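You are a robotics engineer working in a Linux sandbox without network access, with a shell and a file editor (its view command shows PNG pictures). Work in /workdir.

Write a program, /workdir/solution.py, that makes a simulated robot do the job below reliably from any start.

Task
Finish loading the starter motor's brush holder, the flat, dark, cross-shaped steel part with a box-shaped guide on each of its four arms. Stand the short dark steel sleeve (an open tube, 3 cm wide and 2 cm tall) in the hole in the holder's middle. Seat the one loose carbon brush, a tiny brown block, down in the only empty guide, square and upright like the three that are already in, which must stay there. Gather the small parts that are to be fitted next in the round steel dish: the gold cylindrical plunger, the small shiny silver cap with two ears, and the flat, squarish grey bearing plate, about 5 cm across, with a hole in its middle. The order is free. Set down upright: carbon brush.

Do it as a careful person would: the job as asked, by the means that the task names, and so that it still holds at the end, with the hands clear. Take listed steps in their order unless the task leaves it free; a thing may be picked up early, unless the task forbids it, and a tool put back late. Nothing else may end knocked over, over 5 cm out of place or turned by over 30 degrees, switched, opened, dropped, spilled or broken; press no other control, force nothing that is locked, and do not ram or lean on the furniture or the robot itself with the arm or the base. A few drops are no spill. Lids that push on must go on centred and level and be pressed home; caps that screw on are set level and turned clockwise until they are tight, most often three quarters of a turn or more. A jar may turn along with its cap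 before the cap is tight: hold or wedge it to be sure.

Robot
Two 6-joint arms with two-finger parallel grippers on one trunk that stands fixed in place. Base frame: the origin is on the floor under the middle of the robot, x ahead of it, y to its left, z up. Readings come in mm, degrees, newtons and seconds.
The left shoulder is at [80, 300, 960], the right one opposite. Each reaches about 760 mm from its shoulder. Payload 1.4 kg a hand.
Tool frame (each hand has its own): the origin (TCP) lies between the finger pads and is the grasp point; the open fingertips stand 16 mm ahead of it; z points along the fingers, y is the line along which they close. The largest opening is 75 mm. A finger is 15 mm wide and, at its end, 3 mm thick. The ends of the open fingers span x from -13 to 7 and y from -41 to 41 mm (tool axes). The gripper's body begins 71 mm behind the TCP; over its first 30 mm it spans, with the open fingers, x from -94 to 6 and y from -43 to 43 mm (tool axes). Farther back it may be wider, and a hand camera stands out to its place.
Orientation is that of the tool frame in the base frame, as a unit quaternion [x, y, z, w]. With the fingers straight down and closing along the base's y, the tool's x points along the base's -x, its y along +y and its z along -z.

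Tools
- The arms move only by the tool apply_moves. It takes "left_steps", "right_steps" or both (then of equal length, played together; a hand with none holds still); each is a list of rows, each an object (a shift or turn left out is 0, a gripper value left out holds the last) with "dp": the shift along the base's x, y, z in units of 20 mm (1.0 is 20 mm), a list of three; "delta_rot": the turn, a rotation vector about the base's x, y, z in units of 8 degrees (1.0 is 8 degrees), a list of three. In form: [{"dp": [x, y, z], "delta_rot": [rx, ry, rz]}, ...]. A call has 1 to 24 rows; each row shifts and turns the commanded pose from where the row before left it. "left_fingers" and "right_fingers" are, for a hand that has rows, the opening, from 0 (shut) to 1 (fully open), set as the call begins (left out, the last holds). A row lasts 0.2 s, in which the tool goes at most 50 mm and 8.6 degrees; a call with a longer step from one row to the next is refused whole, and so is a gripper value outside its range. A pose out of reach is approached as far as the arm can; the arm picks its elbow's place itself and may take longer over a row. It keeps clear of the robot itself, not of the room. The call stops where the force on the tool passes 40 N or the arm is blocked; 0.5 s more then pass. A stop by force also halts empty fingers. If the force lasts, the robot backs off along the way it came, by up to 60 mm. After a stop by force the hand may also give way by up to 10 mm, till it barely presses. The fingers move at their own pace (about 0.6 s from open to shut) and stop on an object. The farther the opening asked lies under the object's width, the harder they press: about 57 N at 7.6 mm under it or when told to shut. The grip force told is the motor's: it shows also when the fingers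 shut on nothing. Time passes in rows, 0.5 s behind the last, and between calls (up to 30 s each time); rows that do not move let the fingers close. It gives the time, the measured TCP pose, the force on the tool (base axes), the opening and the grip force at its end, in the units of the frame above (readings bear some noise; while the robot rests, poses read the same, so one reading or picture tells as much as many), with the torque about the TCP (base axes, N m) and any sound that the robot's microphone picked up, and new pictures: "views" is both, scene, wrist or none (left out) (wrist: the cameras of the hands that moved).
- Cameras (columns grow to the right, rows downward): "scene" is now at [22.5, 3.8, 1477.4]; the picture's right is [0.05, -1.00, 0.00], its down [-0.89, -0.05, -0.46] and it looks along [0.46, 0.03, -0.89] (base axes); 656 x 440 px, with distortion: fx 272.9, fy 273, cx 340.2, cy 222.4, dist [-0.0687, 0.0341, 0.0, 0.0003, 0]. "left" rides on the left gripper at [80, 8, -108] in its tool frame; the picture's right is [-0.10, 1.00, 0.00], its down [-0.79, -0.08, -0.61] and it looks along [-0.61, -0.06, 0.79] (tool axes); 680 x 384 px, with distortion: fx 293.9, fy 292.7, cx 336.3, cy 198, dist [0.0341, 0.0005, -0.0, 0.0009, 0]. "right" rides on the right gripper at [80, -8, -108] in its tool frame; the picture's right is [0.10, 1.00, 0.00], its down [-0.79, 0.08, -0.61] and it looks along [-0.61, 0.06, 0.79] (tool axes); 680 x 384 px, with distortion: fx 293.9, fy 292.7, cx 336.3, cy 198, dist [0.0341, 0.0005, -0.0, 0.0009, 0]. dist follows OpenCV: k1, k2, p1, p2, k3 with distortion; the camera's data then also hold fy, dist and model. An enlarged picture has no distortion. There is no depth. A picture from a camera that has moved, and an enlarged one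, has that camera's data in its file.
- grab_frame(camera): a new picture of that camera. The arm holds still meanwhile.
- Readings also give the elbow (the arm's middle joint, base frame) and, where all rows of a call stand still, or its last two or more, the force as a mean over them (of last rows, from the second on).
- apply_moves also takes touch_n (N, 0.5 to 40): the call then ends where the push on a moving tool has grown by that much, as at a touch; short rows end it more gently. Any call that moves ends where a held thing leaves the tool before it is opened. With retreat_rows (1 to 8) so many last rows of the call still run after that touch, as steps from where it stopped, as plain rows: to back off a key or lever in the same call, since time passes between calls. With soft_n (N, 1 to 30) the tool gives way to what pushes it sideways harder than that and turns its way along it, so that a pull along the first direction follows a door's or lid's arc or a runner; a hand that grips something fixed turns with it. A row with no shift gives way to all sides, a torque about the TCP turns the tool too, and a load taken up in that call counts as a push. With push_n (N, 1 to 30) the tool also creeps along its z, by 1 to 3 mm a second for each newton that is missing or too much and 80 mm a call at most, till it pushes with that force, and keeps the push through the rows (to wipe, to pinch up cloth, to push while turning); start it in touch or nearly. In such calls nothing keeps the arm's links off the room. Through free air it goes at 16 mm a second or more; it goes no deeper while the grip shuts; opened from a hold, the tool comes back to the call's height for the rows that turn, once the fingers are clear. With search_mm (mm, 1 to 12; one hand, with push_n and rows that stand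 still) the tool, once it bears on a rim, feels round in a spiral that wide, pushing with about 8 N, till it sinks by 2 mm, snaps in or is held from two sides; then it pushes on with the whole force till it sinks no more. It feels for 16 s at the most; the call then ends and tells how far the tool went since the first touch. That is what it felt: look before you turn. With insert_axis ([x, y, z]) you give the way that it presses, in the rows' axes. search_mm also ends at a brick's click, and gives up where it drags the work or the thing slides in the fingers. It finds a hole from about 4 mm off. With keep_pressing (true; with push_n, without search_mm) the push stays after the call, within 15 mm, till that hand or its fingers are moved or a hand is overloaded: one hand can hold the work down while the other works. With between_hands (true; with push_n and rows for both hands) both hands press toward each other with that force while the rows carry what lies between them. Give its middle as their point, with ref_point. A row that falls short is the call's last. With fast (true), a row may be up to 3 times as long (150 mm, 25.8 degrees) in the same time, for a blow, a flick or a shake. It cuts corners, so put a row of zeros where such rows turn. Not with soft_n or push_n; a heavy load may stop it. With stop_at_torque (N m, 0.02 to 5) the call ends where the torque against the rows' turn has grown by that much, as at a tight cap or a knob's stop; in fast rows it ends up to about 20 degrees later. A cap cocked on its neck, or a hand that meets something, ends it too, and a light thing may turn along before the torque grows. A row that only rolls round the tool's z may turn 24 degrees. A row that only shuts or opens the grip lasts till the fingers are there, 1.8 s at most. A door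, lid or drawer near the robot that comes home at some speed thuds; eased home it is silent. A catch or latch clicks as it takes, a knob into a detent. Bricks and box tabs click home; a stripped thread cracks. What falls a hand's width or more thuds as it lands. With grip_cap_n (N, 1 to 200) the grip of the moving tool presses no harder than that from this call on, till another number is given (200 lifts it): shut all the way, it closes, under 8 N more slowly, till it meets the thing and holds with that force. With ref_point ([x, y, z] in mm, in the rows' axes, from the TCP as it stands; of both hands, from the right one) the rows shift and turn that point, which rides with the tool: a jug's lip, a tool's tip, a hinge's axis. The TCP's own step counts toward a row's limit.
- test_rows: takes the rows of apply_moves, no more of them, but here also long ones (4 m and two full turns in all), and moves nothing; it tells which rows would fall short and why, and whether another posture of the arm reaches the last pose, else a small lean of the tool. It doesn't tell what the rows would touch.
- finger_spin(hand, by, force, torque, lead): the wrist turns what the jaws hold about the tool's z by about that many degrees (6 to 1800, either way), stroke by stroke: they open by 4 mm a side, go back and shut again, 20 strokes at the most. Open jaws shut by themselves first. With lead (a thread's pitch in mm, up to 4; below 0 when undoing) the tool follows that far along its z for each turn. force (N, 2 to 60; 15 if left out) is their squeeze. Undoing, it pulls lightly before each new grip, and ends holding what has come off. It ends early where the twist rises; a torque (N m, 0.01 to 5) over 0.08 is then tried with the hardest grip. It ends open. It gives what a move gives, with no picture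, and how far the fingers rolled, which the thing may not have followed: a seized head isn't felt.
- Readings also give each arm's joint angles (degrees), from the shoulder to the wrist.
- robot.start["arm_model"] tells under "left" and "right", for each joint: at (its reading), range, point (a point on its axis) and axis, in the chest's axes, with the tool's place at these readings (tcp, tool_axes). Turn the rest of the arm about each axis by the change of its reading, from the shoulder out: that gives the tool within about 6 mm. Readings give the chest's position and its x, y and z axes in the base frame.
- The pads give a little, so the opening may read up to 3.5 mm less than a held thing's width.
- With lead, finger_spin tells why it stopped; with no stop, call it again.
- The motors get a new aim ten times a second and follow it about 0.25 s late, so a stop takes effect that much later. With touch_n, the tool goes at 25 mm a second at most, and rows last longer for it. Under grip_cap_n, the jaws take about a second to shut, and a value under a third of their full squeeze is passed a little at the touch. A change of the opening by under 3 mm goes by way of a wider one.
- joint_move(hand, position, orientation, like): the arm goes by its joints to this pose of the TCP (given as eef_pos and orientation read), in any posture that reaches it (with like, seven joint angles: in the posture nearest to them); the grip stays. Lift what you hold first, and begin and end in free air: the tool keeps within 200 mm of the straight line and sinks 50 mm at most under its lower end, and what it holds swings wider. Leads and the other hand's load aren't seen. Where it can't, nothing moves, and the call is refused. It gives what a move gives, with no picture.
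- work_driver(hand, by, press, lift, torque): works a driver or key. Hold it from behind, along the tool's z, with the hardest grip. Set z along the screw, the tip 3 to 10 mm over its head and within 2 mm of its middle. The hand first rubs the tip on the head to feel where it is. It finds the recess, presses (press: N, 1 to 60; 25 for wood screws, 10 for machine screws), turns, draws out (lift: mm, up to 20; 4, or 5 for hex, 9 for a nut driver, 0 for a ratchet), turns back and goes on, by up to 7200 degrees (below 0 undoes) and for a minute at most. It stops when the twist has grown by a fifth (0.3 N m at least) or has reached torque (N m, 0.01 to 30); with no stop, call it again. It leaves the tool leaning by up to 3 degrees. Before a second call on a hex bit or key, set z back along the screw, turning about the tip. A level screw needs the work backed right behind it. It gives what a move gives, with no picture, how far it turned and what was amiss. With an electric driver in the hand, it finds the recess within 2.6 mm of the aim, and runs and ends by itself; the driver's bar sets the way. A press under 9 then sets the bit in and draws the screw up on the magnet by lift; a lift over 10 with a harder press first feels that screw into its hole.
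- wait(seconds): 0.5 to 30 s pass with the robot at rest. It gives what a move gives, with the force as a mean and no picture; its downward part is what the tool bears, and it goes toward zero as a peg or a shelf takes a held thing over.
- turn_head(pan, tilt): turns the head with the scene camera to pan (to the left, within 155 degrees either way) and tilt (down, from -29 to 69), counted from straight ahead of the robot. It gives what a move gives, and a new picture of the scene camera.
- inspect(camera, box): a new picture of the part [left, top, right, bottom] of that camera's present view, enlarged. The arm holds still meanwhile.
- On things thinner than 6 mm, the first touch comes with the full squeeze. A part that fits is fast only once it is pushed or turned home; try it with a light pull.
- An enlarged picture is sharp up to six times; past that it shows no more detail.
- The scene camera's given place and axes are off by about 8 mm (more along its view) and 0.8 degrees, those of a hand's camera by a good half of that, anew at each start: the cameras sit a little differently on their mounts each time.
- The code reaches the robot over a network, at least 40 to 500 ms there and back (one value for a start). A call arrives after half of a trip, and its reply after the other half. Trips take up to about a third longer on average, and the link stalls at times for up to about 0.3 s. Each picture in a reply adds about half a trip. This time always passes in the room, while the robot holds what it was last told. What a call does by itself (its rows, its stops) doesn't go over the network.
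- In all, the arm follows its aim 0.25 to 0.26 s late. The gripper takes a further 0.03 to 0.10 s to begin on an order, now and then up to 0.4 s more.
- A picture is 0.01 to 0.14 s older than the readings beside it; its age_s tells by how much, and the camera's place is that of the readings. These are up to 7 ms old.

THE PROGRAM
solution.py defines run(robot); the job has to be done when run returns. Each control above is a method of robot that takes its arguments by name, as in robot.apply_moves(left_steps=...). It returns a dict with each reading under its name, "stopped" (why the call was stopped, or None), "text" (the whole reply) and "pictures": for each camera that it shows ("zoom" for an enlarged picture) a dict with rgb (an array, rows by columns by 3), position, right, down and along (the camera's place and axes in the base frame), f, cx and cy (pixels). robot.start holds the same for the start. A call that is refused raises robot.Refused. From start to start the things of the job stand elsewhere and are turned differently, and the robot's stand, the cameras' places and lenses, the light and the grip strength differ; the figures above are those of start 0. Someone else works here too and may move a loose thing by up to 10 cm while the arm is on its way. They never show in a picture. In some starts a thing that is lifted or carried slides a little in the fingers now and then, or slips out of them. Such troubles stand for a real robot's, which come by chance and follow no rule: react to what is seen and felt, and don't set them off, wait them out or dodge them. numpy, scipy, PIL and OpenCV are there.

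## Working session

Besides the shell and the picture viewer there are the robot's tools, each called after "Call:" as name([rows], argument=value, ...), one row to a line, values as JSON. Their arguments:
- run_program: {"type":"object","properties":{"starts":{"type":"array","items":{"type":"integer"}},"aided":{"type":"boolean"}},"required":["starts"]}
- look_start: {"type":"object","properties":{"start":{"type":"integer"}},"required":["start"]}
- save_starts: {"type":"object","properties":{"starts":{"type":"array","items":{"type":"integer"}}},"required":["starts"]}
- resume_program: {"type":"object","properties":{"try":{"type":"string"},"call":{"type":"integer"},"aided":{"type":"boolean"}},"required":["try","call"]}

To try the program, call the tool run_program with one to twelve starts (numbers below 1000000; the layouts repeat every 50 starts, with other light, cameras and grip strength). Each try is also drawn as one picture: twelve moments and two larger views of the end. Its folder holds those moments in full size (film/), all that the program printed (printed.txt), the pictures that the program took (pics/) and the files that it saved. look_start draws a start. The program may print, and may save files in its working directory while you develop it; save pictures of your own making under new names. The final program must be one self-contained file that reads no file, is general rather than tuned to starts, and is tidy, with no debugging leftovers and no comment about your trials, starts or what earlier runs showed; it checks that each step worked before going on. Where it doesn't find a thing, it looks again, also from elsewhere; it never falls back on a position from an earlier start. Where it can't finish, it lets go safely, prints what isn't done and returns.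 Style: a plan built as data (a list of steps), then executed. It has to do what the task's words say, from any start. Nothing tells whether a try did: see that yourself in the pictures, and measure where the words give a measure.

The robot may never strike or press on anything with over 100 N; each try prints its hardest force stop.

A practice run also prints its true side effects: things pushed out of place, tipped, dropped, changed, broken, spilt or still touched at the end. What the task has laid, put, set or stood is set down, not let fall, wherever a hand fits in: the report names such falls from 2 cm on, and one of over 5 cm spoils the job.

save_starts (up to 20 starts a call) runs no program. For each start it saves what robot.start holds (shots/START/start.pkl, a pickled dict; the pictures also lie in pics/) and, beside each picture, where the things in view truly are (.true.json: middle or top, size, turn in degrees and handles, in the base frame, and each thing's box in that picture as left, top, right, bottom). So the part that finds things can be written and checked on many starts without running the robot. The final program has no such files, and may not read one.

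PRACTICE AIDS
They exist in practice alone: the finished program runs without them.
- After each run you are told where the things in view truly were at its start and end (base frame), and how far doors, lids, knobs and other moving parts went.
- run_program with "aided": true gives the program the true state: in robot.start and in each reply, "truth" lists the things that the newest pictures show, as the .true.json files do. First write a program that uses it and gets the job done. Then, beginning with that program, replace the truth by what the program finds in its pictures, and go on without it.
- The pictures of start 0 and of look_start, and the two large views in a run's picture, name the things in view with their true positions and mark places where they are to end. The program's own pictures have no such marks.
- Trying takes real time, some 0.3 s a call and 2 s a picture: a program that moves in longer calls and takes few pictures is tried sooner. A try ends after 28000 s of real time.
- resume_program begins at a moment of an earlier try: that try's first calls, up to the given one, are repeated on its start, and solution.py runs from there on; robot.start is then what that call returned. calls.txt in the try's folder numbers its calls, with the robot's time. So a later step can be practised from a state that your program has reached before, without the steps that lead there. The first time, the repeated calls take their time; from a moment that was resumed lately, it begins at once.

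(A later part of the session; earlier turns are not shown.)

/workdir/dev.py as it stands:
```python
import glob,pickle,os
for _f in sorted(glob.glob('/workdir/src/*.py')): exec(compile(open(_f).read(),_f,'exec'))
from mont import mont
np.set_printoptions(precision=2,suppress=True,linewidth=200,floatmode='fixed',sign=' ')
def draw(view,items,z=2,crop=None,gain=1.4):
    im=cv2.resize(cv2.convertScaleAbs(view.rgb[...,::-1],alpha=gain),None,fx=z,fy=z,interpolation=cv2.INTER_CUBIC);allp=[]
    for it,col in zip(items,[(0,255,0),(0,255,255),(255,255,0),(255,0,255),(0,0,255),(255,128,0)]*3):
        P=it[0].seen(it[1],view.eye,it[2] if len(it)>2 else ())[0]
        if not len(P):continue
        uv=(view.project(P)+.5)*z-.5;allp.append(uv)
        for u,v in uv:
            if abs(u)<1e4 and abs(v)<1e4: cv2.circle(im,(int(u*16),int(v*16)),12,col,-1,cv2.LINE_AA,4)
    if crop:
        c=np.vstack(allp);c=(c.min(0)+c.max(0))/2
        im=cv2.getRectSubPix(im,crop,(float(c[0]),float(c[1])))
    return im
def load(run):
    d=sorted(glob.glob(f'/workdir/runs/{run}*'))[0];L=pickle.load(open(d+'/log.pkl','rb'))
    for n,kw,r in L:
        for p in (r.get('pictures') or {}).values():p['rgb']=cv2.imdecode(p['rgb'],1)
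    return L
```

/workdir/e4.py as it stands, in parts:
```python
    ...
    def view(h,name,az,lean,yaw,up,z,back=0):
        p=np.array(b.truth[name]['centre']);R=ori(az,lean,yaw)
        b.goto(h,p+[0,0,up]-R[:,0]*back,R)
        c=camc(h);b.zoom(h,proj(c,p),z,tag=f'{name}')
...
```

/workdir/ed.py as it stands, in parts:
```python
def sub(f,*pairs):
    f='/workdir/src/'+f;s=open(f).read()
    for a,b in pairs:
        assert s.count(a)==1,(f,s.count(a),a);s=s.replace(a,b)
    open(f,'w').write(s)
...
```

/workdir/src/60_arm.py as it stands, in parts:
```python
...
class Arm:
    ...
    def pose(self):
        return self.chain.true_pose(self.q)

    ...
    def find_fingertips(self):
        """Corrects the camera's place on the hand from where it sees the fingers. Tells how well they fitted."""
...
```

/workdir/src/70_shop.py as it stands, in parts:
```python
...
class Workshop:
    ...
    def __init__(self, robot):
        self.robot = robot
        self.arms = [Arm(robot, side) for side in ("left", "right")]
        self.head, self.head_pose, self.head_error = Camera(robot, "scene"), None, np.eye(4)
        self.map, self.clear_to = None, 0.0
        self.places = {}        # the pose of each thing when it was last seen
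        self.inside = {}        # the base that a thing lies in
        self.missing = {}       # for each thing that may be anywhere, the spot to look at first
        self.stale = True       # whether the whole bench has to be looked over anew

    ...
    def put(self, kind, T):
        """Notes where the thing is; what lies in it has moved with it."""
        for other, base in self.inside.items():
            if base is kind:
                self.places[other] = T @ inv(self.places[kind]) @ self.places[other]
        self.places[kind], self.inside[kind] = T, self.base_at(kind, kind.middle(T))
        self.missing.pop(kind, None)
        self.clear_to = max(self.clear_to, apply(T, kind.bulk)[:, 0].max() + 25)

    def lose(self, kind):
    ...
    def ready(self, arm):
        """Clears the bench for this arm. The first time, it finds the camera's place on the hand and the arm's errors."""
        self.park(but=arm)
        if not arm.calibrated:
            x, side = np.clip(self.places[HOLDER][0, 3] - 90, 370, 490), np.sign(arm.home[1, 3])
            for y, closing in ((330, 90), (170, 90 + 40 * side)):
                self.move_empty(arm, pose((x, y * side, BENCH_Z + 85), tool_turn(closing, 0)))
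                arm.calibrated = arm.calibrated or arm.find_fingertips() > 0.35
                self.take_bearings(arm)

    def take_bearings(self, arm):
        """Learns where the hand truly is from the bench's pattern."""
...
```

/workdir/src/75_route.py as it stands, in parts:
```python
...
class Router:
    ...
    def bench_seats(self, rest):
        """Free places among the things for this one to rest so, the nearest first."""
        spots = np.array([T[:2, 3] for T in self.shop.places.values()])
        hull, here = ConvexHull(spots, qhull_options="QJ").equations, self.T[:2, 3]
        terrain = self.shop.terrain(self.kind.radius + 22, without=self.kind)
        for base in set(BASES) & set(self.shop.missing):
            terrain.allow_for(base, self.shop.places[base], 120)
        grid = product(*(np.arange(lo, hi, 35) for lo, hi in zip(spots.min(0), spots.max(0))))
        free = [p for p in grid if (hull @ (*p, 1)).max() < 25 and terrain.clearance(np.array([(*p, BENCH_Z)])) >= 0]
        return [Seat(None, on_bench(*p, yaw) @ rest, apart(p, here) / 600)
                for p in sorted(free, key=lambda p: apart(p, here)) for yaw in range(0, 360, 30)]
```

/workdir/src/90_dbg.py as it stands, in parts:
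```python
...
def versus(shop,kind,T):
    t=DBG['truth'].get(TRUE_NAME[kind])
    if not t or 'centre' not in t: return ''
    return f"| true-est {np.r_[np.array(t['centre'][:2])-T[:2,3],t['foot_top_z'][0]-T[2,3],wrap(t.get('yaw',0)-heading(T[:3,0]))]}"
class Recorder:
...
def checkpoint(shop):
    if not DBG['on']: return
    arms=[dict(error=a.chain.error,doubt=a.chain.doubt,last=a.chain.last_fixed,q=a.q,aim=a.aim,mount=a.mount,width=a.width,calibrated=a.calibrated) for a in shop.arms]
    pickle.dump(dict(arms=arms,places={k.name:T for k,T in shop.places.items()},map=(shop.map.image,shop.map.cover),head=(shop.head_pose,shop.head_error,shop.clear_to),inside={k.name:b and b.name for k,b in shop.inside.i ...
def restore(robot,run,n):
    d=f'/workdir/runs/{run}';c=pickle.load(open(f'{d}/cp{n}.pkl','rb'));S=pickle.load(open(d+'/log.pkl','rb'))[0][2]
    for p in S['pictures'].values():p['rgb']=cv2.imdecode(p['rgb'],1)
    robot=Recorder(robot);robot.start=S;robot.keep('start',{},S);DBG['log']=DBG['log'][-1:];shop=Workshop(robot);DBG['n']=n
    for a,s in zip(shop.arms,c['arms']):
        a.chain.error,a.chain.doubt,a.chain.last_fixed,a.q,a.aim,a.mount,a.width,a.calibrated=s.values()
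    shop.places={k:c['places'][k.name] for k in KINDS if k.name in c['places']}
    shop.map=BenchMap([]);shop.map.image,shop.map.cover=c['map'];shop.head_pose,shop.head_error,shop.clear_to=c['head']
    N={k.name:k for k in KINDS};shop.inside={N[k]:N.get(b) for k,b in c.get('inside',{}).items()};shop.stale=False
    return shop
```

```bash
cd /workdir && cat > /tmp/a.py <<'E'
from fake import *
from collections import defaultdict
D=defaultdict(list)
for n in range(30):
    J=[]
    for f in glob.glob(f'shots/{n}/pics/*.true.json'):
        j=json.load(open(f));J+=j if isinstance(j,list) else j.get('things',j)
    H=[x for x in J if x['name']=='brush holder']
    if not H: continue
    h=np.array(H[0]['centre'][:2])
    for x in J:
        if 'centre' in x: D[x['name']].append((x['centre'][0]-h[0],x['centre'][1]-h[1],*x.get('size',[0,0,0])))
for k,v in D.items():
    v=np.array(v)
    if v[:,0].min()<330: print(f"{k:24s} n{len(v)} dx {v[:,0].min():.0f}..{v[:,0].max():.0f} dy {v[:,1].min():.0f}..{v[:,1].max():.0f}",v[0,2:].astype(int))
E
python /tmp/a.py
```

```text
keeper sleeve            n87 dx -152..18 dy -27..249 [ 30  30  18]
worn carbon brush        n84 dx -155..76 dy -224..1 [ 11  12  14]
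solenoid plunger         n84 dx -159..18 dy 117..367 [ 72  19  19]
shaft cap                n87 dx -26..120 dy -89..92 [ 39  27  13]
bearing plate            n84 dx -145..54 dy 316..453 [ 50  43   9]
steel parts dish         n87 dx -83..80 dy 152..343 [ 150  146   42]
carbon brush             n261 dx -25..26 dy 0..26 [ 14  12  14]
brush holder             n87 dx 0..0 dy 0..0 [ 74  74  13]
scrap of emery cloth     n54 dx 192..192 dy -65..-65 [ 0  0  0]
spring coil              n3 dx 200..200 dy -193..-193 [ 0  0  0]
tester switch            n9 dx 198..198 dy 632..632 [ 0  0  0]
spotted rag              n9 dx 284..284 dy 290..290 [ 0  0  0]
starter armature         n21 dx 271..271 dy 40..40 [ 240   60   60]
green screwdriver        n9 dx 285..285 dy -206..-206 [ 236   22   22]
```

```bash
cd /workdir && cat > /tmp/p.py <<'E'
from ed import *
sub('70_shop.py',
('''        self.map, self.clear_to = None, 0.0
''','''        self.map, self.clear_to = None, 0.0
        self.ground = []        # points of the bench where things have stood or a hand has seen it bare
'''),
('''        self.missing.pop(kind, None)
''','''        self.missing.pop(kind, None)
        self.ground.append(T[:2, 3])
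'''),
('''                arm.calibrated = arm.calibrated or arm.find_fingertips() > 0.35
                self.take_bearings(arm)
''','''                arm.calibrated = arm.calibrated or arm.find_fingertips() > 0.35
                self.take_bearings(arm)
            self.ground.append(arm.pose[:2, 3])
'''))
sub('75_route.py',('''        spots = np.array([T[:2, 3] for T in self.shop.places.values()])
        hull, here = ConvexHull(spots, qhull_options="QJ").equations, self.T[:2, 3]
''','''        spots, here = np.array(self.shop.ground), self.T[:2, 3]
        hull = ConvexHull(spots, qhull_options="QJ").equations
'''))
sub('90_dbg.py',(",inside={k.name",",ground=shop.ground,inside={k.name"),("shop.stale=False","shop.stale=False;shop.ground=c['ground']"))
E
python /tmp/p.py; python fake.py 27 9 8 | cut -c1-200; python build.py
```

```text
27 plate:l30/1.2 cap:r49/3.0> cap:l42/1.2 plung:l30/1.3 brush:r42/2.5> brush:r-35/1.1 sleev:r37/2.2 | 103c j3>39 2s True
9 plate:l37/3.3 cap:r42/1.2 plung:l37/0.9 brush:r-30/0.4 sleev:r-35/1.1 | 76c j3>27 2s True
8 plate:l30/1.4 cap:r49/2.9> cap:l42/1.3 plung:l30/1.4 brush:r10/2.2> brush:r-35/1.2 sleev:l37/2.1> sleev:r-35/0.9 | 118c j3>39 4s True
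1801 lines
```

Call:
run_program(starts=[13,14,16,17,11,27], aided=true)

```text
start 13: the program ran to its end; ended at 792 s after 294 calls; force stops 0; side effects: carbon brush tipped; picture: runs/017_start13/film.png
truly, at the start (base frame, mm): keeper sleeve middle [406.0, 139.0, 809.0], turned 169.0 degrees; bore of the brush holder top [520.0, -50.0, 800.0], turned -90.0 degrees; worn carbon brush middle [583.0, -150.0, 807.0], turned 79.0 degrees; right brush guide top [520.0, -76.0, 803.0], turned -90.0 degrees; solenoid plunger middle [402.0, 225.0, 809.0], turned -122.0 degrees; dish top [570.0, 150.0, 814.0], turned -90.0 degrees; shaft cap middle [572.0, 25.0, 807.0], turned 110.0 degrees; bearing plate middle [408.0, 361.0, 804.0], turned 173.0 degrees; steel parts dish middle [570.0, 150.0, 821.0], turned -90.0 degrees; carbon brush middle [495.0, -50.0, 810.0], turned -90.0 degrees; brush holder middle [520.0, -50.0, 806.0], turned -90.0 degrees; carbon brush middle [546.0, -50.0, 810.0], turned -90.0 degrees; carbon brush middle [520.0, -24.0, 810.0], turned -90.0 degrees; scrap of emery cloth middle [712.0, -115.0, 806.0], its own corners [[696.0, -72.0, 805.0], [692.0, -157.0, 807.0], [729.0, -158.0, 806.0], [732.0, -74.0, 807.0]], 94% lying open
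truly, at the end (base frame, mm): keeper sleeve middle [521.0, -50.0, 809.0], turned 138.0 degrees; bore of the brush holder top [521.0, -50.0, 800.0], turned -90.0 degrees; worn carbon brush middle [550.0, -75.0, 805.0], turned 104.0 degrees; right brush guide top [521.0, -76.0, 803.0], turned -90.0 degrees; solenoid plunger middle [580.0, 183.0, 823.0], turned -16.0 degrees; dish top [570.0, 150.0, 814.0], turned -90.0 degrees; shaft cap middle [591.0, 131.0, 821.0], turned 116.0 degrees; bearing plate middle [547.0, 141.0, 818.0], turned -177.0 degrees; steel parts dish middle [570.0, 150.0, 821.0], turned -90.0 degrees
truly, parts that move: tester switch turns from -18 (shut) to 18 (open) degrees: -17.9 at the start, -17.9 to -17.9 on the way, -17.9 at the end; centre plate turns from 0 (shut) to 360 (open) degrees: 0 at the start, 0 to 0 on the way, 0 at the end; spring coil slides from 0 (shut) to 5 (open) mm: 0 at the start, 0 to 0 on the way, 0 at the end; shift fork turns from 0 (shut) to 22 (open) degrees: -0 at the start, -0 to -0 on the way, -0 at the end
seat the carbon brush in the empty guide: stopped in row 4 (right hand): the held thing left the tool; the commanded pose is now the measured one
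seat the carbon brush in the empty guide: no hand gets at the carbon brush
seat the carbon brush in the empty guide: no hand gets at the carbon brush
seat the carbon brush in the empty guide: no hand gets at the carbon brush
Not done: seat the carbon brush in the empty guide
294 calls 294 pics 152 wall 1015 cpu 338

start 14: the program ran to its end; ended at 1950 s after 764 calls; force stops 0; side effects: carbon brush tipped; picture: runs/017_start14/film.png
truly, at the start (base frame, mm): keeper sleeve middle [380.0, -38.0, 809.0], turned 7.0 degrees; bore of the brush holder top [470.0, -150.0, 800.0], turned -90.0 degrees; worn carbon brush middle [492.0, -278.0, 807.0], turned 51.0 degrees; right brush guide top [470.0, -176.0, 803.0], turned -90.0 degrees; solenoid plunger middle [391.0, 44.0, 809.0], turned 51.0 degrees; dish top [520.0, 50.0, 814.0], turned -90.0 degrees; shaft cap middle [553.0, -239.0, 807.0], turned -128.0 degrees; bearing plate middle [434.0, 275.0, 804.0], turned -88.0 degrees; steel parts dish middle [520.0, 50.0, 821.0], turned -90.0 degrees; carbon brush middle [445.0, -150.0, 810.0], turned -90.0 degrees; brush holder middle [470.0, -150.0, 806.0], turned -90.0 degrees; carbon brush middle [470.0, -124.0, 810.0], turned -90.0 degrees; carbon brush middle [496.0, -150.0, 810.0], turned -90.0 degrees; scrap of emery cloth middle [662.0, -215.0, 806.0], its own corners [[646.0, -172.0, 805.0], [642.0, -257.0, 807.0], [679.0, -258.0, 806.0], [682.0, -174.0, 807.0]], 94% lying open
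truly, at the end (base frame, mm): keeper sleeve middle [473.0, -146.0, 809.0], turned -36.0 degrees; bore of the brush holder top [473.0, -146.0, 800.0], turned -86.0 degrees; worn carbon brush middle [498.0, -212.0, 805.0], turned -71.0 degrees; right brush guide top [475.0, -172.0, 803.0], turned -86.0 degrees; solenoid plunger middle [535.0, 80.0, 823.0], turned 152.0 degrees; dish top [520.0, 50.0, 814.0], turned -90.0 degrees; shaft cap middle [539.0, 23.0, 821.0], turned -98.0 degrees; bearing plate middle [492.0, 47.0, 818.0], turned -9.0 degrees; steel parts dish middle [520.0, 50.0, 821.0], turned -90.0 degrees; carbon brush middle [448.0, -148.0, 810.0], turned -86.0 degrees; brush holder middle [473.0, -146.0, 806.0], turned -86.0 degrees; carbon brush middle [499.0, -145.0, 810.0], turned -86.0 degrees; tester switch middle [668.0, 482.0, 824.0], turned to -17.9 degrees (shut -18.0, open 18.0)
truly, parts that move: tester switch turns from -18 (shut) to 18 (open) degrees: -17.9 at the start, -17.9 to -17.9 on the way, -17.9 at the end; spring coil slides from 0 (shut) to 5 (open) mm: 0 at the start, 0 to 0 on the way, 0 at the end; centre plate turns from 0 (shut) to 360 (open) degrees: 0 at the start, 0 to 0 on the way, 0 at the end; shift fork turns from 0 (shut) to 22 (open) degrees: -0 at the start, -0 to -0 on the way, -0 at the end; growler switch turns from -18 (shut) to 18 (open) degrees: -17.9 at the start, -17.9 to -17.9 on the way, -17.9 at the end
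lay the bearing plate in the dish: stopped in row 9 (left hand): the held thing left the tool; the commanded pose is now the measured one
seat the carbon brush in the empty guide: stopped in row 8 (right hand): the held thing left the tool; the commanded pose is now the measured one
seat the carbon brush in the empty guide: the carbon brush doesn't go in
seat the carbon brush in the empty guide: the carbon brush sits askew in the fingers
seat the carbon brush in the empty guide: the carbon brush doesn't go in
seat the carbon brush in the empty guide: the carbon brush has slipped out
seat the carbon brush in the empty guide: no hand gets at the carbon brush
stand the sleeve in the holder's middle: the sleeve sits askew in the fingers
lay the bearing plate in the dish: no hand gets at the bearing plate
seat the carbon brush in the empty guide: no hand gets at the carbon brush
lay the bearing plate in the dish: no hand gets at the bearing plate
seat the carbon brush in the empty guide: the carbon brush is not where it should be
seat the carbon brush in the empty guide: the carbon brush is not where it should be
seat the carbon brush in the empty guide: no hand gets at the carbon brush
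Not done: lay the bearing plate in the dish; seat the carbon brush in the empty guide
764 calls 764 pics 395 wall 2439 cpu 828

start 16: the program ran to its end; ended at 407 s after 146 calls; force stops 0; side effects: none; picture: runs/017_start16/film.png
truly, at the start (base frame, mm): keeper sleeve middle [411.0, 5.0, 809.0], turned -106.0 degrees; bore of the brush holder top [470.0, -150.0, 800.0], turned -90.0 degrees; worn carbon brush middle [542.0, -195.0, 807.0], turned -121.0 degrees; right brush guide top [470.0, -176.0, 803.0], turned -90.0 degrees; solenoid plunger middle [342.0, 217.0, 809.0], turned 142.0 degrees; dish top [520.0, 50.0, 814.0], turned -90.0 degrees; shaft cap middle [590.0, -94.0, 807.0], turned 75.0 degrees; bearing plate middle [439.0, 192.0, 804.0], turned -79.0 degrees; steel parts dish middle [520.0, 50.0, 821.0], turned -90.0 degrees; carbon brush middle [445.0, -150.0, 810.0], turned -90.0 degrees; brush holder middle [470.0, -150.0, 806.0], turned -90.0 degrees; carbon brush middle [496.0, -150.0, 810.0], turned -90.0 degrees; carbon brush middle [470.0, -124.0, 810.0], turned -90.0 degrees; scrap of emery cloth middle [662.0, -215.0, 806.0], its own corners [[646.0, -172.0, 805.0], [642.0, -257.0, 807.0], [679.0, -258.0, 806.0], [682.0, -174.0, 807.0]], 94% lying open; starter armature middle [741.0, -110.0, 834.0], turned -131.0 degrees; spotted rag middle [754.0, 140.0, 807.0], its own corners [[652.0, 250.0, 801.0], [653.0, 43.0, 801.0], [852.0, 52.0, 801.0], [861.0, 228.0, 801.0]], 74% lying open
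truly, at the end (base frame, mm): keeper sleeve middle [411.0, 5.0, 809.0], turned -106.0 degrees; bore of the brush holder top [470.0, -150.0, 800.0], turned -90.0 degrees; worn carbon brush middle [542.0, -195.0, 807.0], turned -121.0 degrees; right brush guide top [470.0, -176.0, 803.0], turned -90.0 degrees; solenoid plunger middle [533.0, 80.0, 823.0], turned 152.0 degrees; dish top [520.0, 50.0, 814.0], turned -90.0 degrees; shaft cap middle [540.0, 23.0, 821.0], turned 84.0 degrees; bearing plate middle [492.0, 48.0, 818.0], turned -48.0 degrees; steel parts dish middle [520.0, 50.0, 821.0], turned -90.0 degrees; tester switch middle [668.0, 482.0, 824.0], turned to -17.9 degrees (shut -18.0, open 18.0); growler switch middle [866.0, 484.0, 840.0], turned to -17.9 degrees (shut -18.0, open 18.0); 30 amp fuse link middle [735.0, 690.0, 804.0], turned -78.0 degrees; grease tin middle [850.0, 380.0, 817.0], turned -90.0 degrees; grease brush middle [853.0, 304.0, 803.0], turned 2.0 degrees; waste solvent can middle [1050.0, 370.0, 879.0], turned -90.0 degrees; can lid middle [1050.0, 370.0, 953.0], turned -90.0 degrees
truly, parts that move: tester switch turns from -18 (shut) to 18 (open) degrees: -17.9 at the start, -17.9 to -17.9 on the way, -17.9 at the end; centre plate turns from 0 (shut) to 360 (open) degrees: 0 at the start, 0 to 0 on the way, 0 at the end; drive pinion slides from 0 (shut) to 15 (open) mm: -0 at the start, -0 to -0 on the way, -0 at the end; shift fork turns from 0 (shut) to 22 (open) degrees: -0 at the start, -0 to -0 on the way, -0 at the end; growler switch turns from -18 (shut) to 18 (open) degrees: -17.9 at the start, -17.9 to -17.9 on the way, -17.9 at the end
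stand the sleeve in the holder's middle: a place is out of reach
stand the sleeve in the holder's middle: a place is out of reach
stand the sleeve in the holder's middle: a place is out of reach
stand the sleeve in the holder's middle: a place is out of reach
stand the sleeve in the holder's middle: a place is out of reach
lay the bearing plate in the dish: a place is out of reach
lay the bearing plate in the dish: a place is out of reach
lay the bearing plate in the dish: a place is out of reach
lay the bearing plate in the dish: a place is out of reach
lay the bearing plate in the dish: a place is out of reach
lay the bearing plate in the dish: a place is out of reach
lay the bearing plate in the dish: a place is out of reach
lay the cap in the dish: a place is out of reach
lay the cap in the dish: a place is out of reach
lay the cap in the dish: a place is out of reach
lay the cap in the dish: a place is out of reach
lay the cap in the dish: a place is out of reach
lay the cap in the dish: a place is out of reach
lay the cap in the dish: a place is out of reach
lay the plunger in the dish: a place is out of reach
lay the plunger in the dish: a place is out of reach
lay the plunger in the dish: a place is out of reach
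lay the plunger in the dish: a place is out of reach
lay the plunger in the dish: a place is out of reach
lay the plunger in the dish: a place is out of reach
lay the plunger in the dish: a place is out of reach
seat the carbon brush in the empty guide: a place is out of reach
seat the carbon brush in the empty guide: a place is out of reach
seat the carbon brush in the empty guide: a place is out of reach
seat the carbon brush in the empty guide: a place is out of reach
seat the carbon brush in the empty guide: a place is out of reach
seat the carbon brush in the empty guide: a place is out of reach
seat the carbon brush in the empty guide: a place is out of reach
stand the sleeve in the holder's middle: a place is out of reach
stand the sleeve in the holder's middle: a place is out of reach
stand the sleeve in the holder's middle: a place is out of reach
stand the sleeve in the holder's middle: a place is out of reach
stand the sleeve in the holder's middle: a place is out of reach
stand the sleeve in the holder's middle: a place is out of reach
stand the sleeve in the holder's middle: a place is out of reach
Not done: seat the carbon brush in the empty guide; stand the sleeve in the holder's middle
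146 calls 146 pics 67 wall 503 cpu 120

start 17: the program ran to its end; ended at 5892 s after 1983 calls; force stops 0; side effects: none; picture: runs/017_start17/film.png
truly, at the start (base frame, mm): keeper sleeve middle [434.0, 23.0, 809.0], turned 22.0 degrees; bore of the brush holder top [570.0, -50.0, 800.0], turned -90.0 degrees; worn carbon brush middle [450.0, -49.0, 807.0], turned 150.0 degrees; right brush guide top [570.0, -76.0, 803.0], turned -90.0 degrees; solenoid plunger middle [451.0, 189.0, 809.0], turned -82.0 degrees; dish top [602.0, 172.0, 814.0], turned -171.0 degrees; shaft cap middle [666.0, -19.0, 807.0], turned 21.0 degrees; bearing plate middle [488.0, 313.0, 804.0], turned 41.0 degrees; steel parts dish middle [602.0, 172.0, 821.0], turned -171.0 degrees; carbon brush middle [545.0, -50.0, 810.0], turned -90.0 degrees; brush holder middle [570.0, -50.0, 806.0], turned -90.0 degrees; carbon brush middle [596.0, -50.0, 810.0], turned -90.0 degrees; carbon brush middle [570.0, -24.0, 810.0], turned -90.0 degrees; scrap of emery cloth middle [762.0, -115.0, 806.0], its own corners [[746.0, -72.0, 805.0], [742.0, -157.0, 807.0], [779.0, -158.0, 806.0], [782.0, -74.0, 807.0]], 94% lying open
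truly, at the end (base frame, mm): keeper sleeve middle [582.0, -49.0, 809.0], turned 88.0 degrees; bore of the brush holder top [581.0, -50.0, 800.0], turned -86.0 degrees; worn carbon brush middle [583.0, -75.0, 810.0], turned -85.0 degrees; right brush guide top [583.0, -75.0, 803.0], turned -86.0 degrees; solenoid plunger middle [609.0, 204.0, 823.0], turned -14.0 degrees; dish top [602.0, 172.0, 814.0], turned -171.0 degrees; shaft cap middle [624.0, 151.0, 821.0], turned 38.0 degrees; bearing plate middle [560.0, 186.0, 833.0], turned 12.0 degrees; steel parts dish middle [602.0, 172.0, 821.0], turned -171.0 degrees
truly, parts that move: tester switch turns from -18 (shut) to 18 (open) degrees: -17.9 at the start, -17.9 to -17.9 on the way, -17.9 at the end; centre plate turns from 0 (shut) to 360 (open) degrees: 0 at the start, 0 to 0 on the way, 0 at the end; spring coil slides from 0 (shut) to 5 (open) mm: 0 at the start, 0 to 0 on the way, 0 at the end; growler switch turns from -18 (shut) to 18 (open) degrees: -17.9 at the start, -17.9 to -17.9 on the way, -17.9 at the end; shift fork turns from 0 (shut) to 22 (open) degrees: -0 at the start, -0 to -0 on the way, -0 at the end; plier handle turns from 0 (shut) to 42 (open) degrees: 24.1 at the start, 24.1 to 24.1 on the way, 24.1 at the end; drive pinion slides from 0 (shut) to 15 (open) mm: -0 at the start, -0 to -0 on the way, -0 at the end
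lay the bearing plate in the dish: stopped in row 19 (left hand): the held thing left the tool; the commanded pose is now the measured one
lay the bearing plate in the dish: the bearing plate has slipped out
lay the bearing plate in the dish: the bearing plate is not properly between the fingers
lay the bearing plate in the dish: the bearing plate is not where it should be
lay the bearing plate in the dish: the bearing plate is not where it should be
lay the bearing plate in the dish: the bearing plate looks different each time
lay the bearing plate in the dish: the bearing plate is not properly between the fingers
seat the carbon brush in the empty guide: the carbon brush doesn't go in
seat the carbon brush in the empty guide: the carbon brush sits askew in the fingers
seat the carbon brush in the empty guide: the carbon brush is not to be found
stand the sleeve in the holder's middle: the sleeve doesn't go in
lay the bearing plate in the dish: the bearing plate is not to be found
seat the carbon brush in the empty guide: the carbon brush is not to be found
lay the bearing plate in the dish: the bearing plate is not to be found
seat the carbon brush in the empty guide: the carbon brush is not to be found
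Not done: lay the bearing plate in the dish; seat the carbon brush in the empty guide
1983 calls 1983 pics 937 wall 5739 cpu 2107

start 11: the program ran to its end; ended at 1665 s after 599 calls; force stops 0; side effects: none; picture: runs/017_start11/film.png
truly, at the start (base frame, mm): keeper sleeve middle [370.0, -100.0, 809.0], turned -53.0 degrees; bore of the brush holder top [470.0, -150.0, 800.0], turned -90.0 degrees; worn carbon brush middle [480.0, -231.0, 807.0], turned -100.0 degrees; right brush guide top [470.0, -176.0, 803.0], turned -90.0 degrees; solenoid plunger middle [347.0, 115.0, 809.0], turned 3.0 degrees; dish top [539.0, 151.0, 814.0], turned 78.0 degrees; shaft cap middle [501.0, -60.0, 807.0], turned -43.0 degrees; bearing plate middle [379.0, 245.0, 804.0], turned -45.0 degrees; steel parts dish middle [539.0, 151.0, 821.0], turned 78.0 degrees; carbon brush middle [470.0, -124.0, 810.0], turned -90.0 degrees; carbon brush middle [445.0, -150.0, 810.0], turned -90.0 degrees; brush holder middle [470.0, -150.0, 806.0], turned -90.0 degrees; carbon brush middle [496.0, -150.0, 810.0], turned -90.0 degrees
truly, at the end (base frame, mm): keeper sleeve middle [471.0, -150.0, 809.0], turned -52.0 degrees; bore of the brush holder top [471.0, -150.0, 800.0], turned -90.0 degrees; worn carbon brush middle [472.0, -175.0, 810.0], turned -90.0 degrees; right brush guide top [471.0, -175.0, 803.0], turned -90.0 degrees; solenoid plunger middle [549.0, 183.0, 823.0], turned -17.0 degrees; dish top [539.0, 151.0, 814.0], turned 78.0 degrees; shaft cap middle [561.0, 127.0, 821.0], turned -47.0 degrees; bearing plate middle [512.0, 141.0, 818.0], turned -77.0 degrees; steel parts dish middle [539.0, 151.0, 821.0], turned 78.0 degrees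; carbon brush middle [445.0, -150.0, 810.0], turned -89.0 degrees; brush holder middle [471.0, -150.0, 806.0], turned -90.0 degrees; carbon brush middle [496.0, -150.0, 810.0], turned -90.0 degrees
truly, parts that move: tester switch turns from -18 (shut) to 18 (open) degrees: -17.9 at the start, -17.9 to -17.9 on the way, -17.9 at the end; centre plate turns from 0 (shut) to 360 (open) degrees: 0 at the start, 0 to 0 on the way, 0 at the end; drive pinion slides from 0 (shut) to 15 (open) mm: -0 at the start, -0 to -0 on the way, -0 at the end; shift fork turns from 0 (shut) to 22 (open) degrees: -0 at the start, -0 to -0 on the way, -0 at the end; growler switch turns from -18 (shut) to 18 (open) degrees: -17.9 at the start, -17.9 to -17.9 on the way, -17.9 at the end; spring coil slides from 0 (shut) to 5 (open) mm: 0 at the start, 0 to 0 on the way, 0 at the end
seat the carbon brush in the empty guide: no hand gets at the carbon brush
lay the bearing plate in the dish: the bearing plate is not where it should be
lay the bearing plate in the dish: the bearing plate is not where it should be
lay the bearing plate in the dish: the bearing plate is not where it should be
lay the bearing plate in the dish: the bearing plate is not where it should be
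lay the bearing plate in the dish: the bearing plate is not where it should be
lay the bearing plate in the dish: the bearing plate is not where it should be
lay the bearing plate in the dish: the bearing plate is not where it should be
lay the bearing plate in the dish: the bearing plate is not where it should be
lay the bearing plate in the dish: the bearing plate is not where it should be
lay the bearing plate in the dish: the bearing plate is not where it should be
lay the bearing plate in the dish: the bearing plate is not where it should be
lay the bearing plate in the dish: the bearing plate is not where it should be
lay the bearing plate in the dish: the bearing plate is not where it should be
lay the bearing plate in the dish: the bearing plate is not where it should be
seat the carbon brush in the empty guide: no hand gets at the carbon brush
Not done: lay the bearing plate in the dish; seat the carbon brush in the empty guide
599 calls 599 pics 320 wall 2092 cpu 884

start 27: the program ran to its end; ended at 543 s after 237 calls; force stops 0; side effects: none; picture: runs/017_start27/film.png
truly, at the start (base frame, mm): keeper sleeve middle [572.0, -24.0, 809.0], turned 128.0 degrees; bore of the brush holder top [570.0, -100.0, 800.0], turned -90.0 degrees; worn carbon brush middle [581.0, -201.0, 807.0], turned -152.0 degrees; right brush guide top [570.0, -126.0, 803.0], turned -90.0 degrees; solenoid plunger middle [478.0, 62.0, 809.0], turned 74.0 degrees; dish top [611.0, 106.0, 814.0], turned -176.0 degrees; shaft cap middle [669.0, -72.0, 807.0], turned 154.0 degrees; bearing plate middle [542.0, 303.0, 804.0], turned 17.0 degrees; steel parts dish middle [611.0, 106.0, 821.0], turned -176.0 degrees; carbon brush middle [545.0, -100.0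, 810.0], turned -90.0 degrees; brush holder middle [570.0, -100.0, 806.0], turned -90.0 degrees; carbon brush middle [596.0, -100.0, 810.0], turned -90.0 degrees; carbon brush middle [570.0, -74.0, 810.0], turned -90.0 degrees; scrap of emery cloth middle [762.0, -165.0, 806.0], its own corners [[746.0, -122.0, 805.0], [742.0, -207.0, 807.0], [779.0, -208.0, 806.0], [782.0, -124.0, 807.0]], 94% lying open; tester switch middle [768.0, 532.0, 824.0], turned to -17.9 degrees (shut -18.0, open 18.0)
truly, at the end (base frame, mm): keeper sleeve middle [571.0, -99.0, 811.0], turned 112.0 degrees; bore of the brush holder top [570.0, -100.0, 800.0], turned -90.0 degrees; worn carbon brush middle [570.0, -125.0, 810.0], turned -91.0 degrees; right brush guide top [570.0, -125.0, 803.0], turned -90.0 degrees; solenoid plunger middle [623.0, 139.0, 823.0], turned 160.0 degrees; dish top [611.0, 106.0, 814.0], turned -176.0 degrees; shaft cap middle [633.0, 83.0, 821.0], turned 151.0 degrees; bearing plate middle [584.0, 99.0, 818.0], turned 20.0 degrees; steel parts dish middle [611.0, 106.0, 821.0], turned -176.0 degrees
truly, parts that move: tester switch turns from -18 (shut) to 18 (open) degrees: -17.9 at the start, -17.9 to -17.9 on the way, -17.9 at the end; centre plate turns from 0 (shut) to 360 (open) degrees: 0 at the start, 0 to 0 on the way, 0 at the end; spring coil slides from 0 (shut) to 5 (open) mm: 0 at the start, 0 to 0 on the way, 0 at the end
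All steps are done.
237 calls 237 pics 108 wall 592 cpu 121
```

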